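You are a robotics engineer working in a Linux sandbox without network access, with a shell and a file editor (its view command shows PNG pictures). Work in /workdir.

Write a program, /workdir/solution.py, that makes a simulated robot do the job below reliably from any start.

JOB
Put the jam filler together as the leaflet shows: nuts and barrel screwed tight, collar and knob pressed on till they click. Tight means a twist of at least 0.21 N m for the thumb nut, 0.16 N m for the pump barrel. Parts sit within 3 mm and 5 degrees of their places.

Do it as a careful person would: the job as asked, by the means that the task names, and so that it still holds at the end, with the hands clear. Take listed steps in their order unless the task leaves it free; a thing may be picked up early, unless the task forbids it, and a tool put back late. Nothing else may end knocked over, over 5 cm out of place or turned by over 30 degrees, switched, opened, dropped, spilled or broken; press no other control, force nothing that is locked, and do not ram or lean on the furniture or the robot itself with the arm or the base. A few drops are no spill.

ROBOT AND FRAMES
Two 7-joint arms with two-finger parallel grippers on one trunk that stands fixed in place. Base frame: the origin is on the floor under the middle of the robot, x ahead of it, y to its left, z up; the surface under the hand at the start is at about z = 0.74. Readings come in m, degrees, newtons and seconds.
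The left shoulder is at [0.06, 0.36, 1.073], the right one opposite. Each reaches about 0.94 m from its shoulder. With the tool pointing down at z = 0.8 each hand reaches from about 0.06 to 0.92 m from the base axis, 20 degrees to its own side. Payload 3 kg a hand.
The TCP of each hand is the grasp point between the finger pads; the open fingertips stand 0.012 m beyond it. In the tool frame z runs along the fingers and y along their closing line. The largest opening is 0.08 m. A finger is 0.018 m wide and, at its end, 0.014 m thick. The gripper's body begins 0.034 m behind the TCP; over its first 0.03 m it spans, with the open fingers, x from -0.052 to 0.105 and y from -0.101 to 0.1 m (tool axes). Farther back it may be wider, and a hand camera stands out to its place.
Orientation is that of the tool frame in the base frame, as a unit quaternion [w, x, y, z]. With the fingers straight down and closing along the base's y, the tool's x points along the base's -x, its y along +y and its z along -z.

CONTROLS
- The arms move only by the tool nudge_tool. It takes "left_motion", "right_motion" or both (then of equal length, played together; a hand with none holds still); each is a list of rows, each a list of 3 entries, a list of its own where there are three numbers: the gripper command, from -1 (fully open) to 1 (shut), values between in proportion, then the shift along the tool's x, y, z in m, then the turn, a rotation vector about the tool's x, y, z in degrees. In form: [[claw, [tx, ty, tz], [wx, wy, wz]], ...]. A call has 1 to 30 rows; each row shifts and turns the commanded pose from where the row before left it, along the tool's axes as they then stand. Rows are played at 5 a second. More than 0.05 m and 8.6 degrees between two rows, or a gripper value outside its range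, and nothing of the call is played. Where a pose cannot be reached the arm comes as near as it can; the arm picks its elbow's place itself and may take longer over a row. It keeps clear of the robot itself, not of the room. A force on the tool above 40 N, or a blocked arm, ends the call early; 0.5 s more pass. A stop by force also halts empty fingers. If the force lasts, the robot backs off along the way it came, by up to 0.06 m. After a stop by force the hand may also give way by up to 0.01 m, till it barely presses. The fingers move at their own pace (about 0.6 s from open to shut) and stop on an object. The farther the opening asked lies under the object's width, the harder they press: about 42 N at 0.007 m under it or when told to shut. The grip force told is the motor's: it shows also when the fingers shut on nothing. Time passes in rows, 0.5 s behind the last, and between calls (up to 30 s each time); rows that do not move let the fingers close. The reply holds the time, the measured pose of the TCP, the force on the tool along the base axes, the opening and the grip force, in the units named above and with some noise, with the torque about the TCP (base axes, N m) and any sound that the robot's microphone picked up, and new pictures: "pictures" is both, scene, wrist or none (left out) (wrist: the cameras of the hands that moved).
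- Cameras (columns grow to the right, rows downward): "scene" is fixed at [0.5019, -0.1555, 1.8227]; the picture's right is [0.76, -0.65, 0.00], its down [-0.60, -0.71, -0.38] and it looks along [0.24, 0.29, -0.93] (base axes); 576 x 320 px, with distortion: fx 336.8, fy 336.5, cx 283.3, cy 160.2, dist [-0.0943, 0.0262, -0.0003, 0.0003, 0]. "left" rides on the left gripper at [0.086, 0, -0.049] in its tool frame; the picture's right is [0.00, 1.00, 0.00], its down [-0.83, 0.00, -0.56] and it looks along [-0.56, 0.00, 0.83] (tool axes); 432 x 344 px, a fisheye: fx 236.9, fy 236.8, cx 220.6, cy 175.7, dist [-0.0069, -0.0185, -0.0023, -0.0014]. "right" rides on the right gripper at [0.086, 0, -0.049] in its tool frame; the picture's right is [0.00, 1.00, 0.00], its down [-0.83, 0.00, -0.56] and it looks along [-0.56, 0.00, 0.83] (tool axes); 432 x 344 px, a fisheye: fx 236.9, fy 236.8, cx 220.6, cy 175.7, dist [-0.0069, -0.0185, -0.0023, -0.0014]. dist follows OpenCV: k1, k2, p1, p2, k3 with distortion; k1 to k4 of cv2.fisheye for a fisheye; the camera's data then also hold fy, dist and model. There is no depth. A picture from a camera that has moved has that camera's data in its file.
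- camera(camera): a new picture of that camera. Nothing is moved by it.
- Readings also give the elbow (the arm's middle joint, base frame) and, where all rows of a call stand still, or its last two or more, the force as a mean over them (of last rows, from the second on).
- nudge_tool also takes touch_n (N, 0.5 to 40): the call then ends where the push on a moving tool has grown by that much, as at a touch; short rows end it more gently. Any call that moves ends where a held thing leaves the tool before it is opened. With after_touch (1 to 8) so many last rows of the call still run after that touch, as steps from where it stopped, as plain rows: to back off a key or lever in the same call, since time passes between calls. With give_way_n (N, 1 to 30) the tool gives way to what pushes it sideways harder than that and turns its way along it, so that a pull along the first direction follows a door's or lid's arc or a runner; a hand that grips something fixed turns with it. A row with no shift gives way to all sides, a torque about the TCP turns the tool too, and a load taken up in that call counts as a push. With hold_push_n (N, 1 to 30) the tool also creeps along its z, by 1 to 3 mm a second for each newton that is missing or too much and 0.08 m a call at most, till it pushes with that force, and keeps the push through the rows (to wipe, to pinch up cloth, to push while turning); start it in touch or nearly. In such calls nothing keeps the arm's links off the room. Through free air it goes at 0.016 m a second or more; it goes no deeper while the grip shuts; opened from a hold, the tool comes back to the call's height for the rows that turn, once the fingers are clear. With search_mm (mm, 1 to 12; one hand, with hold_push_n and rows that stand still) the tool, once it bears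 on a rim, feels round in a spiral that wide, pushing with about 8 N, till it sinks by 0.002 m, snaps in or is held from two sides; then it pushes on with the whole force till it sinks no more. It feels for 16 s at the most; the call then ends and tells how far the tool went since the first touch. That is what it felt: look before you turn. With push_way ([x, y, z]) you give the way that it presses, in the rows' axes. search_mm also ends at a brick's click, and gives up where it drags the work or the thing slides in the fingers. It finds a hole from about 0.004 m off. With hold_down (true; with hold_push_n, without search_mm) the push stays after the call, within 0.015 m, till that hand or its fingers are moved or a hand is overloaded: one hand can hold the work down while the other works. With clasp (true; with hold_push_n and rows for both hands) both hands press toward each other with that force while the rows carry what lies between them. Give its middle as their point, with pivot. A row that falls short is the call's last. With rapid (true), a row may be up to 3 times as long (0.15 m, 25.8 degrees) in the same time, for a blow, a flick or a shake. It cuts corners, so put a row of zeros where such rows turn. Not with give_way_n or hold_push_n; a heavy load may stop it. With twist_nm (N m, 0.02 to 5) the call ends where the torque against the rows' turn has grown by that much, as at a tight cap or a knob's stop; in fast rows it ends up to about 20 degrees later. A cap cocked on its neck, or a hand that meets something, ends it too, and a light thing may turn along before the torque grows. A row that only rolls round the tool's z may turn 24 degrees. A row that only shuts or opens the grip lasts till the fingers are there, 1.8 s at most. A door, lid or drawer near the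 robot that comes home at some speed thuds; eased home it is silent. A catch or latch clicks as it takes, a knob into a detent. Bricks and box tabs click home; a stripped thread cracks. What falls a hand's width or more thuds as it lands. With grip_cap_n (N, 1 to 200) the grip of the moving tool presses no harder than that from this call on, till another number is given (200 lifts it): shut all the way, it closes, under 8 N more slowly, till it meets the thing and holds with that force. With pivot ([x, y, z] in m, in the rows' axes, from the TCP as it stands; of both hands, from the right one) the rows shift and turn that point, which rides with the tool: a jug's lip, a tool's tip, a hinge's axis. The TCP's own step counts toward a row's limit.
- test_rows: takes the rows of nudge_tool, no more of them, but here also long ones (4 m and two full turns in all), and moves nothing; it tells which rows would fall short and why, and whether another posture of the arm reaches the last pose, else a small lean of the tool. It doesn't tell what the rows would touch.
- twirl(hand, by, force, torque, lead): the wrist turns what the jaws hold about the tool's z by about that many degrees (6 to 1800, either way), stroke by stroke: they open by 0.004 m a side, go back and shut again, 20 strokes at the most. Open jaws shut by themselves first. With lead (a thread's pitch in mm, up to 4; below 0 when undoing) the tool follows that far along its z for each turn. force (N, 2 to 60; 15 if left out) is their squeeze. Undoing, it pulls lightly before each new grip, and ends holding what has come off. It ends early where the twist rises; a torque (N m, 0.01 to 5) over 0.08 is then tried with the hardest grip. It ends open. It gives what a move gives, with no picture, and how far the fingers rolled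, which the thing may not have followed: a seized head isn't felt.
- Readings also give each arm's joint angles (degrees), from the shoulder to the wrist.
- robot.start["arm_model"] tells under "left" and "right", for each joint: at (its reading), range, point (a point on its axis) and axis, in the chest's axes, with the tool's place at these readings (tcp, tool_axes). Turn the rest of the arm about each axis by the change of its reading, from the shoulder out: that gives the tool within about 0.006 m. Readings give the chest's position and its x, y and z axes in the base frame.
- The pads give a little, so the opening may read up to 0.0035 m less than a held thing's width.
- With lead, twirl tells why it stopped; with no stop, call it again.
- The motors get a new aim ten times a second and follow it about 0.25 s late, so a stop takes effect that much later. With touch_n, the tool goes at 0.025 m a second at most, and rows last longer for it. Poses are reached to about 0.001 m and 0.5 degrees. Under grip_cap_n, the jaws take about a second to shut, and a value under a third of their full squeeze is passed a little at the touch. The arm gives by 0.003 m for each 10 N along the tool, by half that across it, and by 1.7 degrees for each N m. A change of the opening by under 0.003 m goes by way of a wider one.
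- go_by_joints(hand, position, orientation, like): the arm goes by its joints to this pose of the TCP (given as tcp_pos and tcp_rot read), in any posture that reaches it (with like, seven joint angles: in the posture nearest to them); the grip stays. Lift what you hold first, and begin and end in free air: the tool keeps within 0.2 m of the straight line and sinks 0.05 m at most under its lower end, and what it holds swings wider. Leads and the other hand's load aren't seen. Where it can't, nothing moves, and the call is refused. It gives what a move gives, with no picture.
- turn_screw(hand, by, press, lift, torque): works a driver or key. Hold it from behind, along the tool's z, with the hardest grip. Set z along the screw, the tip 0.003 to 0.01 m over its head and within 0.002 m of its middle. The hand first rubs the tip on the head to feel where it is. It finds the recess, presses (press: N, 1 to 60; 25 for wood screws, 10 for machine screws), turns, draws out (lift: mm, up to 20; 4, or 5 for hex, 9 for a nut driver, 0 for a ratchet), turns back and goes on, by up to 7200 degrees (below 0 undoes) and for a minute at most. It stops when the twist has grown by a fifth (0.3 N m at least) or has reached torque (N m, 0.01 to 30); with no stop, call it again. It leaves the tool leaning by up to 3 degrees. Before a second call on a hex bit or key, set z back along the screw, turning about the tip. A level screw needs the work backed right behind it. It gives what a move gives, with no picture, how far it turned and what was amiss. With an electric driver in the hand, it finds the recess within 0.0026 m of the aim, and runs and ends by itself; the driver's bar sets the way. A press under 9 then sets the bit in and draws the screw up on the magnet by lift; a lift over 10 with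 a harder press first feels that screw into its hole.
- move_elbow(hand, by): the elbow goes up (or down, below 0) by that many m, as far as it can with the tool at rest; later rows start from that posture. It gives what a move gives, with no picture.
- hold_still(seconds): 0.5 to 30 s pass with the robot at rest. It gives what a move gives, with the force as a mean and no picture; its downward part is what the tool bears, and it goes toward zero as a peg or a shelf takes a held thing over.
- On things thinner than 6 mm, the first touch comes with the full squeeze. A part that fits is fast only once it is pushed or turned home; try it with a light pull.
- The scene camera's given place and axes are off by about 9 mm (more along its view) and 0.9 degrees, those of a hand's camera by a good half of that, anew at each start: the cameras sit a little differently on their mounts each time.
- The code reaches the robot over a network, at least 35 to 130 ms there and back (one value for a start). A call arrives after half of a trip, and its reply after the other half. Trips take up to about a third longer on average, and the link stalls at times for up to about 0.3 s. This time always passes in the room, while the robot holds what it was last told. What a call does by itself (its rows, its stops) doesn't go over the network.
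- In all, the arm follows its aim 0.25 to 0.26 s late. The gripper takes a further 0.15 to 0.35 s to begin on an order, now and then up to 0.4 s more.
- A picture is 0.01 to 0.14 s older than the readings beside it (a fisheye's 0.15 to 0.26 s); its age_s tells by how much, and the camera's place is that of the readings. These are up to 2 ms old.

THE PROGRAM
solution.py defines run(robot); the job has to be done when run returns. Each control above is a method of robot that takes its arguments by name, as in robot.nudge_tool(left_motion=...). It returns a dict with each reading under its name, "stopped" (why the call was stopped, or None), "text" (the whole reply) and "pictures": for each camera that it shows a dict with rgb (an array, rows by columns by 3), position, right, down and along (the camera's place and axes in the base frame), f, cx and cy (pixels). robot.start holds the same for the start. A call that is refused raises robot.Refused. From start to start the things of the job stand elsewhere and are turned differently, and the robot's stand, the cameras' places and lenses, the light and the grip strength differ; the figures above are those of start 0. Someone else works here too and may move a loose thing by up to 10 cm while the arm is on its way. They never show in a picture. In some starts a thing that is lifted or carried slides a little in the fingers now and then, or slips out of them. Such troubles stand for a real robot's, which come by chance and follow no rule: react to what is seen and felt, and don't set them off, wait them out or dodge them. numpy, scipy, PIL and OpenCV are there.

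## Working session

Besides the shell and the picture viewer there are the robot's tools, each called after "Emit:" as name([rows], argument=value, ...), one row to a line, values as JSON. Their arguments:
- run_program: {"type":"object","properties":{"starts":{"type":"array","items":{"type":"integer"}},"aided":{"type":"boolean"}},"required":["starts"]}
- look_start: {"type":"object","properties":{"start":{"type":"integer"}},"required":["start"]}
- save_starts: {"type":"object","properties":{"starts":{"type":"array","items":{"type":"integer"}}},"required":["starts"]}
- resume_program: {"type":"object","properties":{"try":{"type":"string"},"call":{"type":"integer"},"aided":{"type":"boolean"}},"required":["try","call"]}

Start 0 reads:
time: 0.0
left_tcp_pos: [0.6211, 0.3119, 1.083]
left_tcp_rot: [0.0, 0.0, 1.0, 0.0]
left_force: [0.5, 0.1, -0.4]
left_moment: [0.0, -0.02, 0.05]
left_grip_width: 0.0799
left_grasp_force: 0.1
left_joint angles: [5.2, 2.1, -0.3, 114.1, 0.0, 63.8, 4.9]
left_elbow: [0.1535, 0.3545, 1.389]
right_tcp_pos: [0.553, -0.236, 1.0431]
right_tcp_rot: [0.0, 0.0, 1.0, 0.0]
right_force: [-0.4, -0.2, 0.0]
right_moment: [0.01, -0.01, 0.0]
right_grip_width: 0.0802
right_grasp_force: 0.0
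right_joint angles: [8.8, -4.9, 5.2, 128.6, 0.5, 56.3, 13.7]
right_elbow: [0.1142, -0.345, 1.395]
chest position: [0.0001, -0.0, 1.073]
chest axes: [[1.0, 0.0, 0.0], [0.0, 1.0, 0.0], [0.0, 0.0, 1.0]]
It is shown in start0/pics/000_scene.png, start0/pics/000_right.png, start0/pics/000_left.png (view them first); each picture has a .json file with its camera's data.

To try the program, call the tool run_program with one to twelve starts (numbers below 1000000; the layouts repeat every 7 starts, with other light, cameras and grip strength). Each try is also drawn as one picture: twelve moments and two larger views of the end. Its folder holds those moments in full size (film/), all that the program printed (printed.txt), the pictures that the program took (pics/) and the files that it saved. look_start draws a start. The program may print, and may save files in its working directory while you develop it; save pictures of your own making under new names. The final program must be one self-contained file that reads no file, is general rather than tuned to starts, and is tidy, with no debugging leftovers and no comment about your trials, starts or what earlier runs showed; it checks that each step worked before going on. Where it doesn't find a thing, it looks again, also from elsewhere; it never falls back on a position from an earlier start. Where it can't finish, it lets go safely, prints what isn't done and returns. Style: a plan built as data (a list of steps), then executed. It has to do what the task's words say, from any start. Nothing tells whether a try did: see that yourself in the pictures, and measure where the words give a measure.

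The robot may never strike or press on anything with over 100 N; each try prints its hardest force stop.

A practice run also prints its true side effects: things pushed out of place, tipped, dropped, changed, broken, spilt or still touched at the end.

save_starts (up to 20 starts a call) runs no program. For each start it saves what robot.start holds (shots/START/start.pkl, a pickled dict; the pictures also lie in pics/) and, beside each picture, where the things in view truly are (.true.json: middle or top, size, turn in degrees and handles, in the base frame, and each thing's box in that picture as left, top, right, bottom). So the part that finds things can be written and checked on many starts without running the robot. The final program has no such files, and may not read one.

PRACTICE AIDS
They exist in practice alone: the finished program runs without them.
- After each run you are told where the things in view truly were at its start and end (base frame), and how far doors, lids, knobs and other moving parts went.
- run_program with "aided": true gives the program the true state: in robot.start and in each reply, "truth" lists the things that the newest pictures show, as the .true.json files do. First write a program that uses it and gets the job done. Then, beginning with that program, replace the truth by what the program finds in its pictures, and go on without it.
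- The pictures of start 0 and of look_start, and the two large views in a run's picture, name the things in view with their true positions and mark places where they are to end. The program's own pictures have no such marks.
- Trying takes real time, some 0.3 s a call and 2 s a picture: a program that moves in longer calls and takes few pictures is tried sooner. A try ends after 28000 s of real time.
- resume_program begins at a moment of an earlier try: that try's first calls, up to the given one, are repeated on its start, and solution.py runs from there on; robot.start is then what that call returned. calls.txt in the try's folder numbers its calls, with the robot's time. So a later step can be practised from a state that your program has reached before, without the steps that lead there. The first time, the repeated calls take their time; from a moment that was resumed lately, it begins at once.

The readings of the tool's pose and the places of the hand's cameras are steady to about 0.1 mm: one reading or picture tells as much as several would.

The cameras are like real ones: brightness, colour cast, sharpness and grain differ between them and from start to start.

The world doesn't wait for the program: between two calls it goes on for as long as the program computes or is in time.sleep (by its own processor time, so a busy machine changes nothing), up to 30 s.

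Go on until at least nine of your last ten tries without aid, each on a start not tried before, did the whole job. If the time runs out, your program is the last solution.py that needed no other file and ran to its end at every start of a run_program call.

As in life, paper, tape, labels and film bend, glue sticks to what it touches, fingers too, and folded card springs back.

```bash
cd /workdir; ls -laR . | head -60; nproc; free -g; python3 -c "import cv2, scipy, numpy; print(cv2.__version__, scipy.__version__, numpy.__version__)"; cat start0/pics/*.json
```

```text
.:
total 16
drwxr-xr-x  4 agent agent 4096 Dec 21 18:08 .
drwxr-xr-x 22 root  root  4096 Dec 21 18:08 ..
drwxr-xr-x  2 agent agent 4096 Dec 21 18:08 pics
drwxr-xr-x  3 agent agent 4096 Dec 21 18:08 start0

./pics:
total 8
drwxr-xr-x 2 agent agent 4096 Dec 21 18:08 .
drwxr-xr-x 4 agent agent 4096 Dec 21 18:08 ..

./start0:
total 12
drwxr-xr-x 3 agent agent 4096 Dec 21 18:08 .
drwxr-xr-x 4 agent agent 4096 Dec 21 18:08 ..
drwxr-xr-x 2 agent agent 4096 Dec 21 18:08 pics

./start0/pics:
total 712
drwxr-xr-x 2 agent agent   4096 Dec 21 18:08 .
drwxr-xr-x 3 agent agent   4096 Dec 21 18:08 ..
-rw-r--r-- 1 agent agent    272 Jan  1  1970 000_left.json
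-rw-r--r-- 1 agent agent 213958 Jan  1  1970 000_left.png
-rw-r--r-- 1 agent agent    276 Jan  1  1970 000_right.json
-rw-r--r-- 1 agent agent 205982 Jan  1  1970 000_right.png
-rw-r--r-- 1 agent agent    275 Jan  1  1970 000_scene.json
-rw-r--r-- 1 agent agent 278931 Jan  1  1970 000_scene.png
2
               total        used        free      shared  buff/cache   available
Mem:               3           0           3           0           0           3
Swap:              0           0           0
4.12.0 1.16.1 2.3.5
{"position": [0.5347, 0.3116, 1.1315], "right": [-0.0008, 1.0, -0.0005], "down": [0.8271, 0.0009, 0.5621], "along": [0.5621, 0.0, -0.8271], "f": 236.9, "cx": 220.6, "cy": 175.7, "fy": 236.8, "dist": [-0.0069, -0.0185, -0.0023, -0.0014], "model": "fisheye", "age_s": 0.216}{"position": [0.4669, -0.2364, 1.0927], "right": [-0.0008, 1.0, -0.0006], "down": [0.8269, 0.001, 0.5623], "along": [0.5623, -0.0001, -0.8269], "f": 236.9, "cx": 220.6, "cy": 175.7, "fy": 236.8, "dist": [-0.0069, -0.0185, -0.0023, -0.0014], "model": "fisheye", "age_s": 0.185}{"position": [0.5019, -0.1555, 1.8227], "right": [0.7621, -0.6474, 0.0], "down": [-0.6, -0.7063, -0.3758], "along": [0.2433, 0.2864, -0.9267], "f": 336.8, "cx": 283.3, "cy": 160.2, "fy": 336.5, "dist": [-0.0943, 0.0262, -0.0003, 0.0003, 0], "model": "radial", "age_s": 0.082}
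```

View /workdir/start0/pics/000_scene.png

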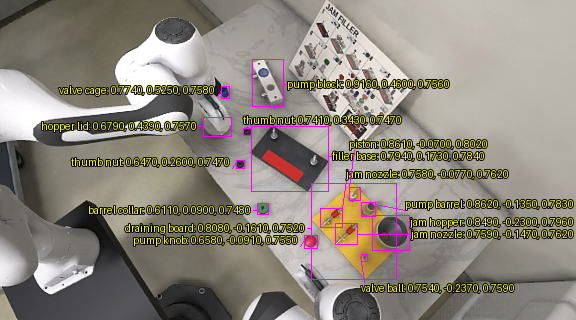

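View /workdir/start0/pics/000_right.png

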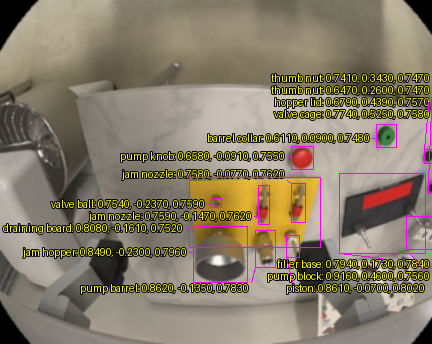

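View /workdir/start0/pics/000_left.png

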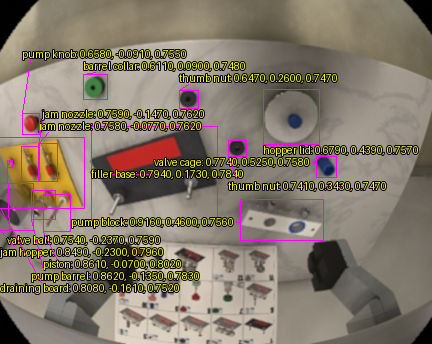

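Emit:
save_starts(starts=[0,1,2,3,4,5,6,7,8,9,10,11,12,13])

```text
shots/0: start.pkl, pics/000_scene.true.json, pics/000_right.true.json, pics/000_left.true.json
shots/1: start.pkl, pics/000_scene.true.json, pics/000_right.true.json, pics/000_left.true.json
shots/2: start.pkl, pics/000_scene.true.json, pics/000_right.true.json, pics/000_left.true.json
shots/3: start.pkl, pics/000_scene.true.json, pics/000_right.true.json, pics/000_left.true.json
shots/4: start.pkl, pics/000_scene.true.json, pics/000_right.true.json, pics/000_left.true.json
shots/5: start.pkl, pics/000_scene.true.json, pics/000_right.true.json, pics/000_left.true.json
shots/6: start.pkl, pics/000_scene.true.json, pics/000_right.true.json, pics/000_left.true.json
shots/7: start.pkl, pics/000_scene.true.json, pics/000_right.true.json, pics/000_left.true.json
shots/8: start.pkl, pics/000_scene.true.json, pics/000_right.true.json, pics/000_left.true.json
shots/9: start.pkl, pics/000_scene.true.json, pics/000_right.true.json, pics/000_left.true.json
shots/10: start.pkl, pics/000_scene.true.json, pics/000_right.true.json, pics/000_left.true.json
shots/11: start.pkl, pics/000_scene.true.json, pics/000_right.true.json, pics/000_left.true.json
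shots/12: start.pkl, pics/000_scene.true.json, pics/000_right.true.json, pics/000_left.true.json
shots/13: start.pkl, pics/000_scene.true.json, pics/000_right.true.json, pics/000_left.true.json
```

Emit:
look_start(start=1)

```text
time: 0.0
left_tcp_pos: [0.5808, 0.3278, 1.0572]
left_tcp_rot: [0.0, 0.0, 1.0, 0.0]
left_force: [-0.2, -0.3, -0.7]
left_moment: [0.04, -0.02, -0.04]
left_grip_width: 0.0801
left_grasp_force: 0.1
left_joint angles: [2.2, -3.5, 1.3, 124.9, 0.1, 58.7, 3.5]
left_elbow: [0.1249, 0.3559, 1.3944]
right_tcp_pos: [0.4956, -0.1502, 1.1095]
right_tcp_rot: [0.0, 0.0, 1.0, 0.0]
right_force: [-0.2, -0.8, -0.8]
right_moment: [0.01, 0.03, 0.0]
right_grip_width: 0.08
right_grasp_force: 0.1
right_joint angles: [17.6, -12.7, 7.6, 126.9, 1.9, 65.7, 24.3]
right_elbow: [0.0648, -0.3469, 1.3981]
chest position: [0.0001, -0.0001, 1.0732]
chest axes: [[1.0, 0.0, 0.0], [0.0, 1.0, 0.0], [0.0, 0.0, 1.0]]
pictures: runs/002_start1/pics/000_scene.png, runs/002_start1/pics/000_right.png, runs/002_start1/pics/000_left.png
```

```bash
cd /workdir; ls -R shots/0 runs; cat shots/0/pics/000_scene.true.json; echo; python3 -c "
import pickle
s=pickle.load(open('shots/0/start.pkl','rb'))
for k,v in s.items():
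    if k=='pictures':
        for c,p in v.items(): print(c,{a:(b if a!='rgb' else b.shape) for a,b in p.items()})
    else: print(k, ':', v)
"
```

```text
runs:
002_start1

runs/002_start1:
pics

runs/002_start1/pics:
000_left.json
000_left.png
000_right.json
000_right.png
000_scene.json
000_scene.png

shots/0:
pics
start.pkl

shots/0/pics:
000_left.json
000_left.png
000_left.true.json
000_right.json
000_right.png
000_right.true.json
000_scene.json
000_scene.png
000_scene.true.json
{"time_s": 0.0, "things": [{"name": "filler base", "centre": [0.794, 0.173, 0.784], "size": [0.24, 0.13, 0.089], "yaw": -75.0, "tilt": 0, "foot_top_z": [0.74, 0.829], "box": [251, 126, 328, 191]}, {"name": "pump block", "centre": [0.916, 0.46, 0.756], "size": [0.19, 0.066, 0.032], "yaw": -106.0, "tilt": 0, "foot_top_z": [0.74, 0.772], "box": [252, 59, 283, 106]}, {"name": "jam nozzle", "centre": [0.758, -0.077, 0.762], "size": [0.019, 0.019, 0.092], "yaw": -89.0, "tilt": 90, "foot_top_z": [0.752, 0.771], "box": [320, 208, 342, 227]}, {"name": "jam nozzle", "centre": [0.759, -0.147, 0.762], "size": [0.019, 0.019, 0.092], "yaw": -89.0, "tilt": 90, "foot_top_z": [0.752, 0.771], "box": [335, 223, 357, 244]}, {"name": "valve cage", "centre": [0.774, 0.525, 0.758], "size": [0.028, 0.028, 0.037], "yaw": -105.0, "tilt": 0, "foot_top_z": [0.74, 0.777], "box": [221, 86, 229, 98]}, {"name": "valve ball", "centre": [0.754, -0.237, 0.759], "size": [0.018, 0.018, 0.018], "yaw": -89.0, "tilt": 0, "foot_top_z": [0.75, 0.768], "box": [361, 254, 367, 261]}, {"name": "jam hopper", "centre": [0.849, -0.23, 0.796], "size": [0.096, 0.096, 0.1], "yaw": -89.0, "tilt": 0, "foot_top_z": [0.746, 0.846], "box": [372, 215, 409, 250]}, {"name": "hopper lid", "centre": [0.679, 0.439, 0.757], "size": [0.1, 0.1, 0.034], "yaw":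 -79.0, "tilt": 0, "foot_top_z": [0.74, 0.774], "box": [203, 117, 231, 136]}, {"name": "piston", "centre": [0.861, -0.07, 0.802], "size": [0.02, 0.02, 0.112], "yaw": -89.0, "tilt": 0, "foot_top_z": [0.746, 0.858], "box": [349, 187, 360, 200]}, {"name": "thumb nut", "centre": [0.647, 0.26, 0.747], "size": [0.028, 0.028, 0.015], "yaw": -58.0, "tilt": 0, "foot_top_z": [0.74, 0.755], "box": [236, 160, 244, 168]}, {"name": "thumb nut", "centre": [0.741, 0.343, 0.747], "size": [0.028, 0.028, 0.015], "yaw": -86.0, "tilt": 0, "foot_top_z": [0.74, 0.755], "box": [243, 128, 251, 135]}, {"name": "pump barrel", "centre": [0.862, -0.135, 0.783], "size": [0.035, 0.035, 0.075], "yaw": -89.0, "tilt": 0, "foot_top_z": [0.746, 0.821], "box": [361, 202, 375, 216]}, {"name": "barrel collar", "centre": [0.611, 0.09, 0.748], "size": [0.037, 0.037, 0.016], "yaw": -74.0, "tilt": 0, "foot_top_z": [0.74, 0.756], "box": [257, 203, 268, 214]}, {"name": "pump knob", "centre": [0.658, -0.091, 0.755], "size": [0.038, 0.038, 0.031], "yaw": -86.0, "tilt": 0, "foot_top_z": [0.74, 0.771], "box": [304, 235, 317, 248]}, {"name": "draining board", "centre": [0.808, -0.161, 0.752], "size": [0.25, 0.19, 0.024], "yaw": -89.0, "tilt": 0, "foot_top_z": [0.74, 0.764], "box": [311, 183, 396, 279]}]}
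stopped : None
text : time: 0.0
left_tcp_pos: [0.6211, 0.3119, 1.083]
left_tcp_rot: [0.0, 0.0, 1.0, 0.0]
left_force: [0.5, 0.1, -0.4]
left_moment: [0.0, -0.02, 0.05]
left_grip_width: 0.0799
left_grasp_force: 0.1
left_joint angles: [5.2, 2.1, -0.3, 114.1, 0.0, 63.8, 4.9]
left_elbow: [0.1535, 0.3545, 1.389]
right_tcp_pos: [0.553, -0.236, 1.0431]
right_tcp_rot: [0.0, 0.0, 1.0, 0.0]
right_force: [-0.4, -0.2, 0.0]
right_moment: [0.01, -0.01, 0.0]
right_grip_width: 0.0802
right_grasp_force: 0.0
right_joint angles: [8.8, -4.9, 5.2, 128.6, 0.5, 56.3, 13.7]
right_elbow: [0.1142, -0.345, 1.395]
chest position: [0.0001, -0.0, 1.073]
chest axes: [[1.0, 0.0, 0.0], [0.0, 1.0, 0.0], [0.0, 0.0, 1.0]]
time : 0.0
left_tcp_pos : [0.6211, 0.3119, 1.083]
left_tcp_rot : [0.0, 0.0, 1.0, 0.0]
left_force : [0.5, 0.1, -0.4]
left_moment : [0.0, -0.02, 0.05]
left_grip_width : 0.0799
left_grasp_force : 0.1
left_joint angles : [5.2, 2.1, -0.3, 114.1, 0.0, 63.8, 4.9]
left_elbow : [0.1535, 0.3545, 1.389]
right_tcp_pos : [0.553, -0.236, 1.0431]
right_tcp_rot : [0.0, 0.0, 1.0, 0.0]
right_force : [-0.4, -0.2, 0.0]
right_moment : [0.01, -0.01, 0.0]
right_grip_width : 0.0802
right_grasp_force : 0.0
right_joint angles : [8.8, -4.9, 5.2, 128.6, 0.5, 56.3, 13.7]
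right_elbow : [0.1142, -0.345, 1.395]
chest position : [0.0001, -0.0, 1.073]
chest axes : [[1.0, 0.0, 0.0], [0.0, 1.0, 0.0], [0.0, 0.0, 1.0]]
scene {'position': array([ 0.5019, -0.1555,  1.8227]), 'right': array([ 0.7621, -0.6474,  0.    ]), 'down': array([-0.6   , -0.7063, -0.3758]), 'along': array([ 0.2433,  0.2864, -0.9267]), 'f': 336.8, 'cx': 283.3, 'cy': 160.2, 'fy': 336.5, 'dist': array([-0.0943,  0.0262, -0.0003,  0.0003,  0.    ]), 'model': 'radial', 'age_s': 0.082, 'rgb': (320, 576, 3)}
right {'position': array([ 0.4669, -0.2364,  1.0927]), 'right': array([-8.e-04,  1.e+00, -6.e-04]), 'down': array([0.8269, 0.001 , 0.5623]), 'along': array([ 5.623e-01, -1.000e-04, -8.269e-01]), 'f': 236.9, 'cx': 220.6, 'cy': 175.7, 'fy': 236.8, 'dist': array([-0.0069, -0.0185, -0.0023, -0.0014]), 'model': 'fisheye', 'age_s': 0.185, 'rgb': (344, 432, 3)}
left {'position': array([0.5347, 0.3116, 1.1315]), 'right': array([-8.e-04,  1.e+00, -5.e-04]), 'down': array([0.8271, 0.0009, 0.5621]), 'along': array([ 0.5621,  0.    , -0.8271]), 'f': 236.9, 'cx': 220.6, 'cy': 175.7, 'fy': 236.8, 'dist': array([-0.0069, -0.0185, -0.0023, -0.0014]), 'model': 'fisheye', 'age_s': 0.216, 'rgb': (344, 432, 3)}
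arm_model : {'left': {'at': [5.25, 2.13, -0.34, 114.1, 0.01, 63.78, 4.9], 'range': [[-164.0, 164.0], [-99.0, 99.0], [-164.0, 164.0], [6.0, 174.0], [-164.0, 164.0], [-33.0, 179.0], [-209.0, 119.0]], 'point': [[0.06, 0.36, 0.0], [0.06, 0.36, 0.0], [0.0717, 0.3589, 0.3158], [0.1538, 0.3519, 0.3127], [0.5334, 0.3193, 0.217], [0.5334, 0.3193, 0.217], [0.621, 0.3118, 0.11]], 'axis': [[0.0, 0.0, -1.0], [0.0915, 0.9958, 0.0], [-0.037, 0.0034, -0.9993], [0.0855, 0.9963, 0.0002], [-0.8938, 0.0766, 0.442], [0.0855, 0.9963, 0.0], [0.0001, 0.0, 1.0]], 'slides': [False, False, False, False, False, False, False], 'tcp': [0.621, 0.3118, 0.01], 'tool_axes': [[-1.0, 0.0001, 0.0001], [0.0001, 1.0, 0.0], [-0.0001, 0.0, -1.0]]}, 'right': {'at': [8.81, -4.91, 5.24, 128.64, 0.54, 56.26, 13.72], 'range': [[-164.0, 164.0], [-99.0, 99.0], [-164.0, 164.0], [6.0, 174.0], [-164.0, 164.0], [-33.0, 179.0], [-209.0, 119.0]], 'point': [[0.06, -0.36, 0.0], [0.06, -0.36, 0.0], [0.0333, -0.3641, 0.3148], [0.113, -0.3442, 0.3219], [0.4675, -0.2568, 0.1772], [0.4675, -0.2568, 0.1772], [0.553, -0.2359, 0.0702]], 'axis': [[0.0, 0.0, 1.0], [-0.1531, 0.9882, 0.0], [-0.0846, -0.0131, 0.9963], [-0.2423, 0.9702, -0.0078], [0.8078, 0.1973, -0.5555], [-0.2373, 0.9714, 0.0], [0.0, 0.0, -1.0]], 'slides': [False, False, False, False, False, False, False], 'tcp': [0.553, -0.2359, -0.0298], 'tool_axes': [[-1.0, -0.0001, 0.0], [-0.0001, 1.0, 0.0], [0.0, 0.0, -1.0]]}}
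```

```bash
cd /workdir; mkdir -p tmp; python3 -c "
import pickle, numpy as np, cv2
rows=[]
for i in range(7):
    s=pickle.load(open(f'shots/{i}/start.pkl','rb'))
    p=s['pictures']
    a=np.zeros((344,576,3),np.uint8); a[:320]=p['scene']['rgb']
    rows.append(np.hstack([a,p['left']['rgb'],p['right']['rgb']]))
cv2.imwrite('tmp/a.png',np.vstack(rows[:4])[:,:,::-1])
cv2.imwrite('tmp/b.png',np.vstack(rows[4:])[:,:,::-1])
import json
for i in range(8):
    print(i)
    seen={}
    for c in ['scene','left','right']:
        for t in json.load(open(f'shots/{i}/pics/000_{c}.true.json'))['things']:
            seen[(t['name'],tuple(t['centre']))]=t
    for k,t in sorted(seen.items()): print('  ',t['name'],t['centre'],t['yaw'],t['tilt'],t['size'],t['foot_top_z'])
"
```

```text
0
   barrel collar [0.611, 0.09, 0.748] -74.0 0 [0.037, 0.037, 0.016] [0.74, 0.756]
   draining board [0.808, -0.161, 0.752] -89.0 0 [0.25, 0.19, 0.024] [0.74, 0.764]
   filler base [0.794, 0.173, 0.784] -75.0 0 [0.24, 0.13, 0.089] [0.74, 0.829]
   hopper lid [0.679, 0.439, 0.757] -79.0 0 [0.1, 0.1, 0.034] [0.74, 0.774]
   jam hopper [0.849, -0.23, 0.796] -89.0 0 [0.096, 0.096, 0.1] [0.746, 0.846]
   jam nozzle [0.758, -0.077, 0.762] -89.0 90 [0.019, 0.019, 0.092] [0.752, 0.771]
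   jam nozzle [0.759, -0.147, 0.762] -89.0 90 [0.019, 0.019, 0.092] [0.752, 0.771]
   piston [0.861, -0.07, 0.802] -89.0 0 [0.02, 0.02, 0.112] [0.746, 0.858]
   pump barrel [0.862, -0.135, 0.783] -89.0 0 [0.035, 0.035, 0.075] [0.746, 0.821]
   pump block [0.916, 0.46, 0.756] -106.0 0 [0.19, 0.066, 0.032] [0.74, 0.772]
   pump knob [0.658, -0.091, 0.755] -86.0 0 [0.038, 0.038, 0.031] [0.74, 0.771]
   thumb nut [0.647, 0.26, 0.747] -58.0 0 [0.028, 0.028, 0.015] [0.74, 0.755]
   thumb nut [0.741, 0.343, 0.747] -86.0 0 [0.028, 0.028, 0.015] [0.74, 0.755]
   valve ball [0.754, -0.237, 0.759] -89.0 0 [0.018, 0.018, 0.018] [0.75, 0.768]
   valve cage [0.774, 0.525, 0.758] -105.0 0 [0.028, 0.028, 0.037] [0.74, 0.777]
1
   barrel collar [0.586, 0.006, 0.748] -89.0 0 [0.037, 0.037, 0.016] [0.74, 0.756]
   filler base [0.757, 0.166, 0.784] -62.0 0 [0.24, 0.13, 0.089] [0.74, 0.829]
   hopper lid [0.672, 0.452, 0.757] -77.0 0 [0.1, 0.1, 0.034] [0.74, 0.774]
   jam hopper [0.842, -0.194, 0.796] -87.0 0 [0.096, 0.096, 0.1] [0.746, 0.846]
   jam nozzle [0.747, -0.043, 0.762] -87.0 90 [0.019, 0.019, 0.092] [0.752, 0.771]
   jam nozzle [0.75, -0.113, 0.762] -87.0 90 [0.019, 0.019, 0.092] [0.752, 0.771]
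   piston [0.85, -0.033, 0.802] -87.0 0 [0.02, 0.02, 0.112] [0.746, 0.858]
   pump barrel [0.853, -0.098, 0.783] -87.0 0 [0.035, 0.035, 0.075] [0.746, 0.821]
   pump block [0.87, 0.479, 0.756] -108.0 0 [0.19, 0.066, 0.032] [0.74, 0.772]
   pump knob [0.64, -0.087, 0.755] -95.0 0 [0.038, 0.038, 0.031] [0.74, 0.771]
   thumb nut [0.7, 0.338, 0.747] -94.0 0 [0.028, 0.028, 0.015] [0.74, 0.755]
   thumb nut [0.877, 0.343, 0.747] -88.0 0 [0.028, 0.028, 0.015] [0.74, 0.755]
   valve ball [0.747, -0.203, 0.759] -87.0 0 [0.018, 0.018, 0.018] [0.75, 0.768]
   valve cage [0.775, 0.49, 0.758] -79.0 0 [0.028, 0.028, 0.037] [0.74, 0.777]
2
   barrel collar [0.604, 0.034, 0.748] -82.0 0 [0.037, 0.037, 0.016] [0.74, 0.756]
   draining board [0.824, -0.126, 0.752] -91.0 0 [0.25, 0.19, 0.024] [0.74, 0.764]
   filler base [0.812, 0.155, 0.784] -109.0 0 [0.24, 0.13, 0.089] [0.74, 0.829]
   hopper lid [0.662, 0.45, 0.757] -80.0 0 [0.1, 0.1, 0.034] [0.74, 0.774]
   jam hopper [0.862, -0.196, 0.796] -91.0 0 [0.096, 0.096, 0.1] [0.746, 0.846]
   jam nozzle [0.776, -0.11, 0.762] -91.0 90 [0.019, 0.019, 0.092] [0.752, 0.771]
   jam nozzle [0.778, -0.04, 0.762] -91.0 90 [0.019, 0.019, 0.092] [0.752, 0.771]
   piston [0.881, -0.037, 0.802] -91.0 0 [0.02, 0.02, 0.112] [0.746, 0.858]
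   pump barrel [0.879, -0.102, 0.783] -91.0 0 [0.035, 0.035, 0.075] [0.746, 0.821]
   pump block [0.844, 0.427, 0.756] -86.0 0 [0.19, 0.066, 0.032] [0.74, 0.772]
   pump knob [0.671, -0.103, 0.755] -75.0 0 [0.038, 0.038, 0.031] [0.74, 0.771]
   thumb nut [0.658, 0.296, 0.747] -105.0 0 [0.028, 0.028, 0.015] [0.74, 0.755]
   thumb nut [0.761, 0.354, 0.747] -88.0 0 [0.028, 0.028, 0.015] [0.74, 0.755]
   valve ball [0.767, -0.199, 0.759] -91.0 0 [0.018, 0.018, 0.018] [0.75, 0.768]
   valve cage [0.765, 0.549, 0.758] -114.0 0 [0.028, 0.028, 0.037] [0.74, 0.777]
3
   barrel collar [0.588, -0.003, 0.748] -99.0 0 [0.037, 0.037, 0.016] [0.74, 0.756]
   draining board [0.804, -0.094, 0.752] -91.0 0 [0.25, 0.19, 0.024] [0.74, 0.764]
   filler base [0.787, 0.187, 0.784] -109.0 0 [0.24, 0.13, 0.089] [0.74, 0.829]
   hopper lid [0.665, 0.46, 0.757] -116.0 0 [0.1, 0.1, 0.034] [0.74, 0.774]
   jam hopper [0.843, -0.164, 0.796] -91.0 0 [0.096, 0.096, 0.1] [0.746, 0.846]
   jam nozzle [0.757, -0.078, 0.762] -91.0 90 [0.019, 0.019, 0.092] [0.752, 0.771]
   jam nozzle [0.758, -0.008, 0.762] -91.0 90 [0.019, 0.019, 0.092] [0.752, 0.771]
   piston [0.861, -0.005, 0.802] -91.0 0 [0.02, 0.02, 0.112] [0.746, 0.858]
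   pump barrel [0.86, -0.07, 0.783] -91.0 0 [0.035, 0.035, 0.075] [0.746, 0.821]
   pump block [0.915, 0.453, 0.756] -98.0 0 [0.19, 0.066, 0.032] [0.74, 0.772]
   pump knob [0.619, -0.108, 0.755] -101.0 0 [0.038, 0.038, 0.031] [0.74, 0.771]
   thumb nut [0.823, 0.393, 0.747] -109.0 0 [0.028, 0.028, 0.015] [0.74, 0.755]
   thumb nut [0.827, 0.455, 0.747] -76.0 0 [0.028, 0.028, 0.015] [0.74, 0.755]
   valve ball [0.748, -0.168, 0.759] -91.0 0 [0.018, 0.018, 0.018] [0.75, 0.768]
   valve cage [0.799, 0.534, 0.758] -86.0 0 [0.028, 0.028, 0.037] [0.74, 0.777]
4
   barrel collar [0.658, -0.038, 0.748] -110.0 0 [0.037, 0.037, 0.016] [0.74, 0.756]
   draining board [0.832, -0.164, 0.752] -87.0 0 [0.25, 0.19, 0.024] [0.74, 0.764]
   filler base [0.77, 0.162, 0.784] -68.0 0 [0.24, 0.13, 0.089] [0.74, 0.829]
   hopper lid [0.672, 0.455, 0.757] -98.0 0 [0.1, 0.1, 0.034] [0.74, 0.774]
   jam hopper [0.875, -0.232, 0.796] -87.0 0 [0.096, 0.096, 0.1] [0.746, 0.846]
   jam nozzle [0.78, -0.081, 0.762] -87.0 90 [0.019, 0.019, 0.092] [0.752, 0.771]
   jam nozzle [0.783, -0.151, 0.762] -87.0 90 [0.019, 0.019, 0.092] [0.752, 0.771]
   piston [0.882, -0.071, 0.802] -87.0 0 [0.02, 0.02, 0.112] [0.746, 0.858]
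   pump barrel [0.885, -0.136, 0.783] -87.0 0 [0.035, 0.035, 0.075] [0.746, 0.821]
   pump block [0.844, 0.432, 0.756] -96.0 0 [0.19, 0.066, 0.032] [0.74, 0.772]
   pump knob [0.648, -0.114, 0.755] -119.0 0 [0.038, 0.038, 0.031] [0.74, 0.771]
   thumb nut [0.642, 0.338, 0.747] -87.0 0 [0.028, 0.028, 0.015] [0.74, 0.755]
   thumb nut [0.752, 0.335, 0.747] -84.0 0 [0.028, 0.028, 0.015] [0.74, 0.755]
   valve ball [0.78, -0.241, 0.759] -87.0 0 [0.018, 0.018, 0.018] [0.75, 0.768]
   valve cage [0.766, 0.481, 0.758] -81.0 0 [0.028, 0.028, 0.037] [0.74, 0.777]
5
   barrel collar [0.648, 0.027, 0.748] -77.0 0 [0.037, 0.037, 0.016] [0.74, 0.756]
   draining board [0.836, -0.136, 0.752] -112.0 0 [0.25, 0.19, 0.024] [0.74, 0.764]
   filler base [0.832, 0.165, 0.784] -93.0 0 [0.24, 0.13, 0.089] [0.74, 0.829]
   hopper lid [0.663, 0.402, 0.757] -98.0 0 [0.1, 0.1, 0.034] [0.74, 0.774]
   jam hopper [0.847, -0.216, 0.796] -112.0 0 [0.096, 0.096, 0.1] [0.746, 0.846]
   jam nozzle [0.798, -0.104, 0.762] -112.0 90 [0.019, 0.019, 0.092] [0.752, 0.771]
   jam nozzle [0.824, -0.04, 0.762] -112.0 90 [0.019, 0.019, 0.092] [0.752, 0.771]
   piston [0.921, -0.074, 0.802] -112.0 0 [0.02, 0.02, 0.112] [0.746, 0.858]
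   pump barrel [0.897, -0.134, 0.783] -112.0 0 [0.035, 0.035, 0.075] [0.746, 0.821]
   pump block [0.916, 0.458, 0.756] -89.0 0 [0.19, 0.066, 0.032] [0.74, 0.772]
   pump knob [0.625, -0.101, 0.755] -114.0 0 [0.038, 0.038, 0.031] [0.74, 0.771]
   thumb nut [0.691, 0.272, 0.747] -70.0 0 [0.028, 0.028, 0.015] [0.74, 0.755]
   thumb nut [0.804, 0.485, 0.747] -97.0 0 [0.028, 0.028, 0.015] [0.74, 0.755]
   valve ball [0.757, -0.185, 0.759] -112.0 0 [0.018, 0.018, 0.018] [0.75, 0.768]
   valve cage [0.647, 0.508, 0.758] -123.0 0 [0.028, 0.028, 0.037] [0.74, 0.777]
6
   barrel collar [0.609, 0.0, 0.748] -83.0 0 [0.037, 0.037, 0.016] [0.74, 0.756]
   draining board [0.845, -0.157, 0.752] -117.0 0 [0.25, 0.19, 0.024] [0.74, 0.764]
   filler base [0.761, 0.171, 0.784] -66.0 0 [0.24, 0.13, 0.089] [0.74, 0.829]
   hopper lid [0.664, 0.432, 0.757] -59.0 0 [0.1, 0.1, 0.034] [0.74, 0.774]
   jam hopper [0.85, -0.237, 0.796] -117.0 0 [0.096, 0.096, 0.1] [0.746, 0.846]
   jam nozzle [0.809, -0.122, 0.762] -117.0 90 [0.019, 0.019, 0.092] [0.752, 0.771]
   jam nozzle [0.841, -0.059, 0.762] -117.0 90 [0.019, 0.019, 0.092] [0.752, 0.771]
   piston [0.935, -0.101, 0.802] -117.0 0 [0.02, 0.02, 0.112] [0.746, 0.858]
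   pump barrel [0.906, -0.159, 0.783] -117.0 0 [0.035, 0.035, 0.075] [0.746, 0.821]
   pump block [0.861, 0.43, 0.756] -91.0 0 [0.19, 0.066, 0.032] [0.74, 0.772]
   pump knob [0.622, -0.141, 0.755] -71.0 0 [0.038, 0.038, 0.031] [0.74, 0.771]
   thumb nut [0.781, 0.441, 0.747] -85.0 0 [0.028, 0.028, 0.015] [0.74, 0.755]
   thumb nut [0.783, 0.364, 0.747] -122.0 0 [0.028, 0.028, 0.015] [0.74, 0.755]
   valve ball [0.762, -0.199, 0.759] -117.0 0 [0.018, 0.018, 0.018] [0.75, 0.768]
   valve cage [0.772, 0.516, 0.758] -57.0 0 [0.028, 0.028, 0.037] [0.74, 0.777]
7
   barrel collar [0.611, 0.09, 0.748] -74.0 0 [0.037, 0.037, 0.016] [0.74, 0.756]
   draining board [0.808, -0.161, 0.752] -89.0 0 [0.25, 0.19, 0.024] [0.74, 0.764]
   filler base [0.794, 0.173, 0.784] -75.0 0 [0.24, 0.13, 0.089] [0.74, 0.829]
   hopper lid [0.679, 0.439, 0.757] -79.0 0 [0.1, 0.1, 0.034] [0.74, 0.774]
   jam hopper [0.849, -0.23, 0.796] -89.0 0 [0.096, 0.096, 0.1] [0.746, 0.846]
   jam nozzle [0.758, -0.077, 0.762] -89.0 90 [0.019, 0.019, 0.092] [0.752, 0.771]
   jam nozzle [0.759, -0.147, 0.762] -89.0 90 [0.019, 0.019, 0.092] [0.752, 0.771]
   piston [0.861, -0.07, 0.802] -89.0 0 [0.02, 0.02, 0.112] [0.746, 0.858]
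   pump barrel [0.862, -0.135, 0.783] -89.0 0 [0.035, 0.035, 0.075] [0.746, 0.821]
   pump block [0.916, 0.46, 0.756] -106.0 0 [0.19, 0.066, 0.032] [0.74, 0.772]
   pump knob [0.658, -0.091, 0.755] -86.0 0 [0.038, 0.038, 0.031] [0.74, 0.771]
   thumb nut [0.647, 0.26, 0.747] -58.0 0 [0.028, 0.028, 0.015] [0.74, 0.755]
   thumb nut [0.741, 0.343, 0.747] -86.0 0 [0.028, 0.028, 0.015] [0.74, 0.755]
   valve ball [0.754, -0.237, 0.759] -89.0 0 [0.018, 0.018, 0.018] [0.75, 0.768]
   valve cage [0.774, 0.525, 0.758] -105.0 0 [0.028, 0.028, 0.037] [0.74, 0.777]
```

View /workdir/tmp/a.png

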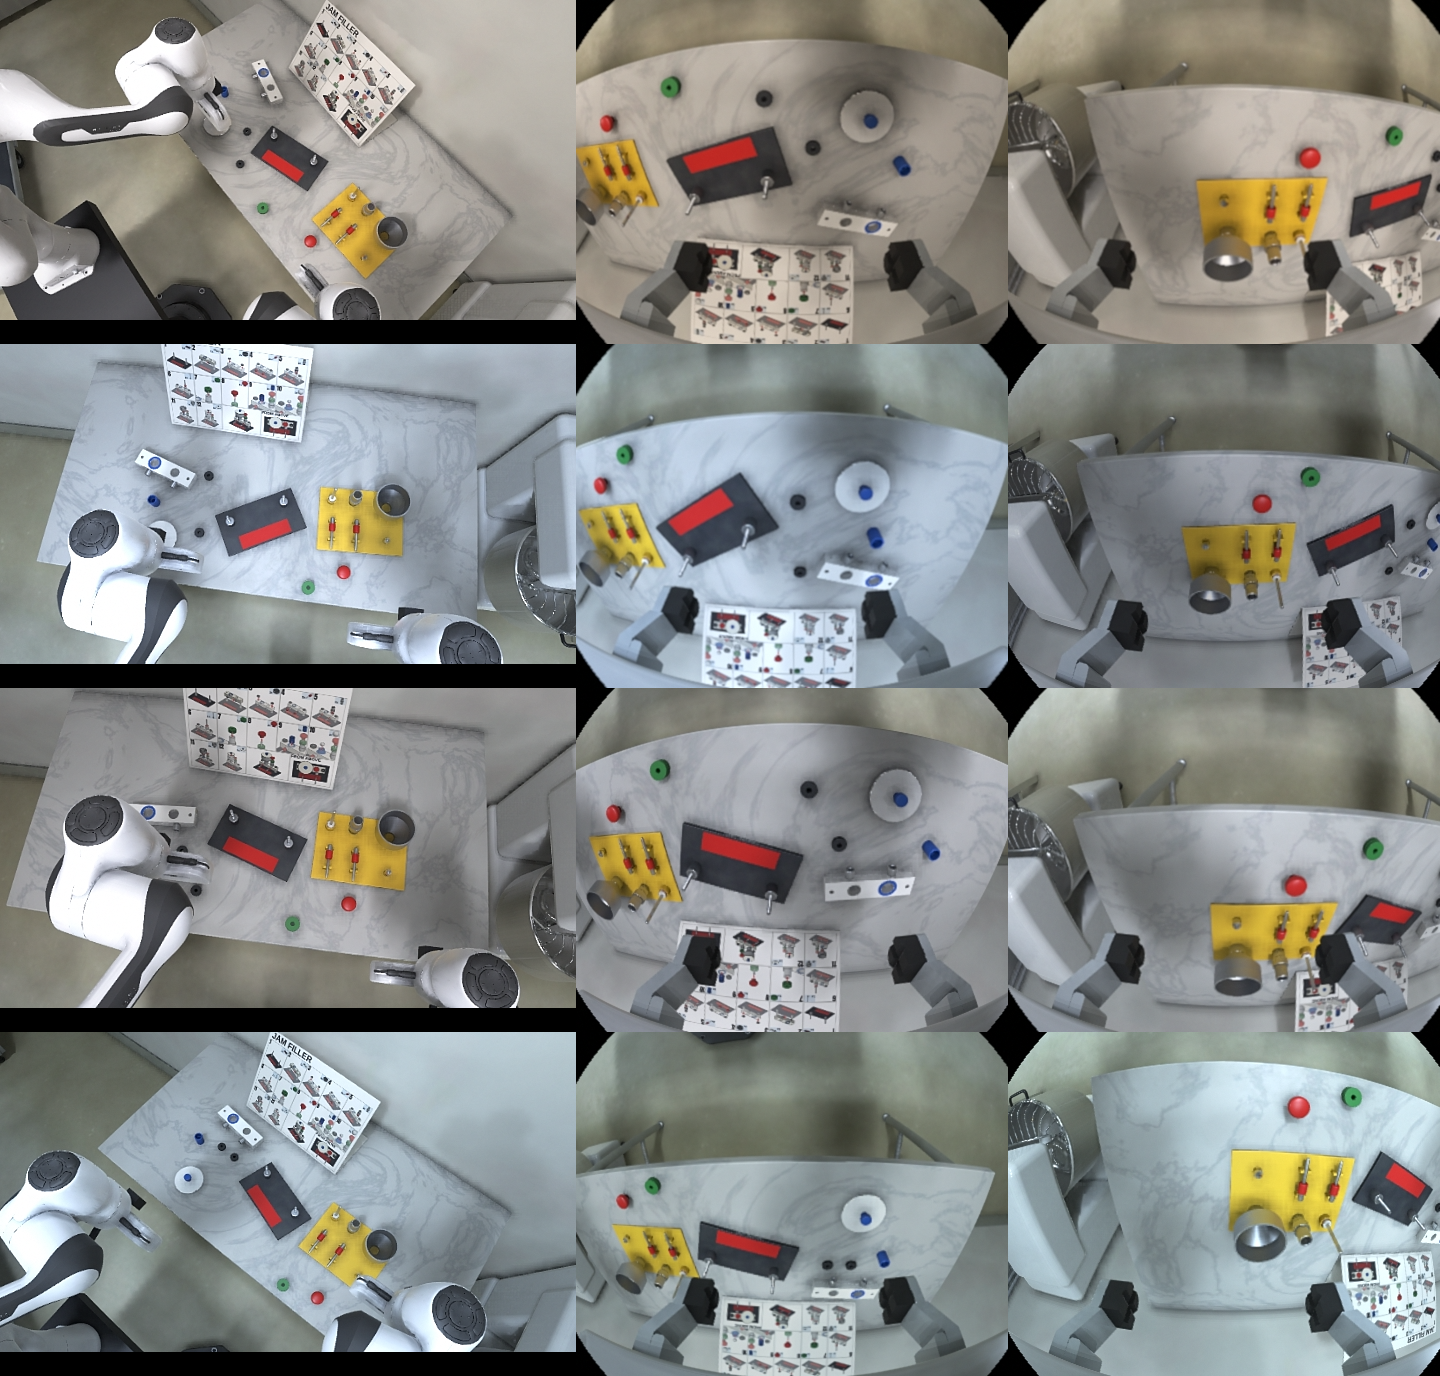

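View /workdir/tmp/b.png

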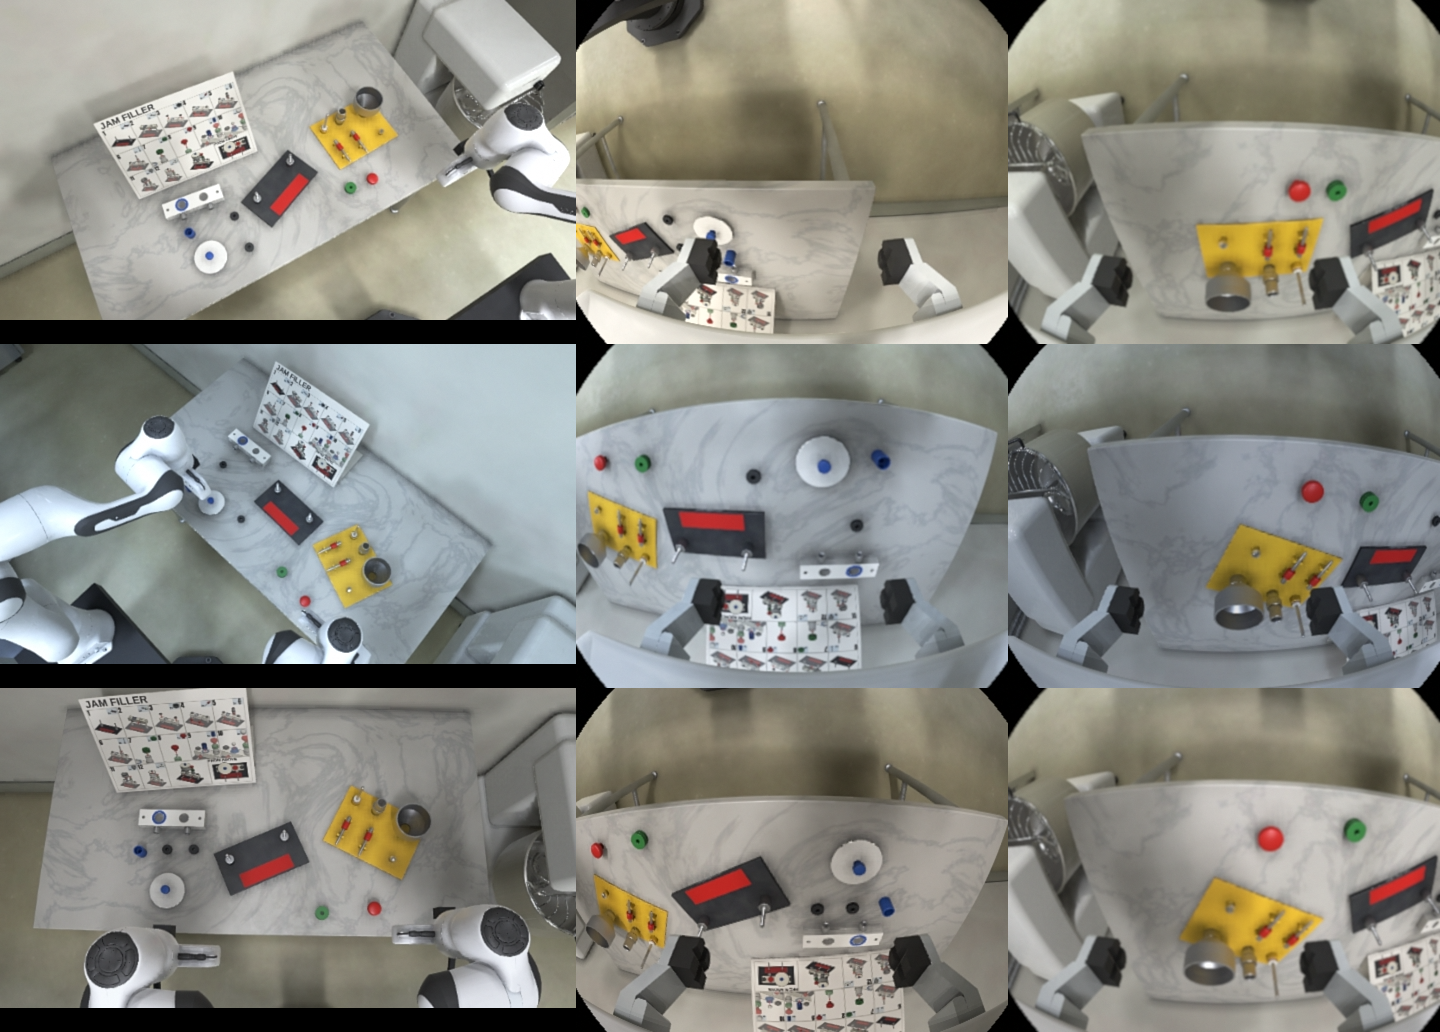

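```bash
cd /workdir; cat > geo.py <<'EOF'
import numpy as np, cv2, json, pickle
from scipy.spatial.transform import Rotation as Rot
def axes(p): return np.array([p['right'],p['down'],p['along']],float)
def Kmat(p): return np.array([[p['f'],0,p['cx']],[0,p['fy'],p['cy']],[0,0,1.]])
def project(p,X):
    X=np.asarray(X,float); sh=X.shape[:-1]
    c=(X.reshape(-1,3)-p['position'])@axes(p).T
    d=np.asarray(p['dist'],float)
    if p['model']=='fisheye':
        r=np.hypot(c[:,0],c[:,1])+1e-12; t=np.arctan2(r,c[:,2])
        td=t*(1+d[0]*t**2+d[1]*t**4+d[2]*t**6+d[3]*t**8)
        x=c[:,0]/r*td; y=c[:,1]/r*td
    else:
        a=c[:,0]/c[:,2]; b=c[:,1]/c[:,2]; r2=a*a+b*b
        k=1+d[0]*r2+d[1]*r2*r2+d[4]*r2**3
        x=a*k+2*d[2]*a*b+d[3]*(r2+2*a*a); y=b*k+d[2]*(r2+2*b*b)+2*d[3]*a*b
    return np.stack([p['f']*x+p['cx'],p['fy']*y+p['cy']],-1).reshape(sh+(2,))
def rays(p,uv):
    uv=np.asarray(uv,float); sh=uv.shape[:-1]; uv=uv.reshape(-1,2)
    d=np.asarray(p['dist'],float)
    if p['model']=='fisheye':
        x=(uv[:,0]-p['cx'])/p['f']; y=(uv[:,1]-p['cy'])/p['fy']; td=np.hypot(x,y)+1e-12; t=td.copy()
        for _ in range(12): t=td/(1+d[0]*t**2+d[1]*t**4+d[2]*t**6+d[3]*t**8)
        c=np.stack([x/td*np.sin(t),y/td*np.sin(t),np.cos(t)],-1)
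    else:
        n=cv2.undistortPoints(uv.reshape(-1,1,2),Kmat(p),d).reshape(-1,2)
        c=np.c_[n,np.ones(len(n))]; c/=np.linalg.norm(c,axis=1)[:,None]
    return (c@axes(p)).reshape(sh+(3,))
def onplane(p,uv,z):
    r=rays(p,uv); return p['position']+r*((z-p['position'][2])/r[...,2])[...,None]
def tri(obs):
    A=np.zeros((3,3));b=np.zeros(3)
    for p,uv in obs:
        r=rays(p,uv); M=np.eye(3)-np.outer(r,r); A+=M; b+=M@np.asarray(p['position'])
    return np.linalg.solve(A,b)
def load(path):
    p=json.load(open(path.replace('.png','.json')))
    for k in ['position','right','down','along','dist']: p[k]=np.array(p[k],float)
    p['rgb']=cv2.imread(path)[:,:,::-1].copy(); return p
def start(i): return pickle.load(open(f'/workdir/shots/{i}/start.pkl','rb'))
EOF
python3 -c "
from geo import *
s=start(0); p=s['pictures']['scene']; l=s['pictures']['left']
print(onplane(p,np.array([[289,65.],[362,145]]),0.74))
print(onplane(l,np.array([[276,243.]]),0.74))
for z in [0.9,0.95,1.0]: print(z,onplane(p,np.array([[325,0.],[415,87]]),z))
p=start(6)['pictures']['scene']
print(onplane(p,np.array([[116,104.],[256,98]]),0.74))
for z in [0.9,0.95,1.0]: print(z,onplane(p,np.array([[78,10.],[250,0]]),z))
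"
```

```text
[[1.0663114  0.47416521 0.74      ]
 [1.03693873 0.04256695 0.74      ]]
[[1.01459696 0.45739149 0.74      ]]
0.9 [[1.28545963 0.52452249 0.9       ]
 [1.24536801 0.04693616 0.9       ]]
0.95 [[1.24299948 0.48767289 0.95      ]
 [1.20508038 0.03596638 0.95      ]]
1.0 [[1.20053932 0.45082329 1.        ]
 [1.16479274 0.02499661 1.        ]]
[[0.95953944 0.61504683 0.74      ]
 [0.98120053 0.19450734 0.74      ]]
0.9 [[1.17696982 0.68733262 0.9       ]
 [1.20423944 0.20766961 0.9       ]]
0.95 [[1.14289871 0.65679876 0.95      ]
 [1.16873157 0.20240778 0.95      ]]
1.0 [[1.10882759 0.62626491 1.        ]
 [1.13322369 0.19714594 1.        ]]
```

```bash
cd /workdir; cat > lib0.py <<'EOF'
import numpy as np, cv2, json, pickle, time
from scipy.spatial.transform import Rotation as Rot
DOWN=np.diag([-1.,1.,-1.])
def Rz(a): return Rot.from_euler('z',a,degrees=True).as_matrix()
def Ry(a): return Rot.from_euler('y',a,degrees=True).as_matrix()
def Rx(a): return Rot.from_euler('x',a,degrees=True).as_matrix()
def quatR(q): return Rot.from_quat([q[1],q[2],q[3],q[0]]).as_matrix()
def Rquat(R):
    q=Rot.from_matrix(R).as_quat(); return [float(q[3]),float(q[0]),float(q[1]),float(q[2])]
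CAM=np.array([0.086,0,-0.049])
class Bot:
    def __init__(s,robot):
        s.r=robot; s.last=robot.start; s.claw={'left':-1.,'right':-1.}; s.n=0
    def pose(s,h): return np.array(s.last[h+'_tcp_pos'],float),quatR(s.last[h+'_tcp_rot'])
    def rows(s,h,p1,R1,step=0.04,ang=8.,start=None):
        p0,R0=start if start is not None else s.pose(h)
        w=Rot.from_matrix(R0.T@R1).as_rotvec(degrees=True)
        n=max(1,int(np.ceil(max(np.linalg.norm(p1-p0)/step,np.linalg.norm(w)/ang))))
        out=[]; R=R0; dR=Rot.from_rotvec(w/n,degrees=True).as_matrix()
        for i in range(n):
            out.append([s.claw[h],(R.T@(p1-p0)/n).tolist(),(w/n).tolist()]); R=R@dR
        return out
    def play(s,h,rows,**k):
        for i in range(0,len(rows),30):
            s.last=s.r.nudge_tool(**{h+'_motion':rows[i:i+30]},**k)
            if s.last['stopped']: print('STOP',s.last['stopped']); break
        return s.last
    def move(s,h,p,R=None,step=0.04,ang=8.,**k):
        p=np.array(p,float)
        if R is None: R=s.pose(h)[1]
        s.play(h,s.rows(h,p,R,step,ang),**k)
        q,S=s.pose(h)
        print('move',h,p.round(4),'err mm',((q-p)*1e3).round(1),'deg',np.degrees(Rot.from_matrix(R.T@S).magnitude()).round(2),'F',s.last[h+'_force'],'J',s.last[h+'_joint angles'])
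        return s.last
    def grip(s,h,width,**k):
        s.claw[h]=float(np.clip(1-width/0.04,-1,1))
        s.play(h,[[s.claw[h],[0,0,0],[0,0,0]]],**k)
        print('grip',h,width,s.last[h+'_grip_width'],s.last[h+'_grasp_force'])
    def snap(s,h,name=None,wait=True):
        r=s.r.camera(camera=h); p=r['pictures'][h]
        if name:
            pickle.dump({'pic':p,'truth':r.get('truth'),'reply':{k:v for k,v in r.items() if k not in('pictures','truth')},'last':{k:v for k,v in s.last.items() if k not in('pictures','truth')}},open(name+'.pkl','wb'))
        return p
    def cam_to(s,h,c,R,**k): return s.move(h,np.array(c)-R@CAM,R,**k)
EOF
cat > t1.py <<'EOF'
def run(robot):
    b=Bot(robot)
    print(robot.start.get('truth'))
    R=Ry(-34)@DOWN
    n=np.array([-0.92,0,0.38]); up=np.array([0.38,0,0.92])
    b.cam_to('left',np.array([0.97,0.40,0.74])+up*0.16+n*0.26,R)
    p=b.snap('left','leaf_all')
    print(b.last['text'])
    k=0
    for v in [0.25,0.17,0.09]:
        ys=[0.57,0.485,0.40,0.315,0.23]
        for y in (ys if k%2==0 else ys[::-1]):
            b.cam_to('left',np.array([0.97-(y-0.4)*0.05,y,0.74])+up*v+n*0.135,R)
            b.snap('left',f'leaf_{int(v*100)}_{int(y*100)}')
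        k+=1
EOF
cat lib0.py t1.py > solution.py
```

```text
(no output)
```

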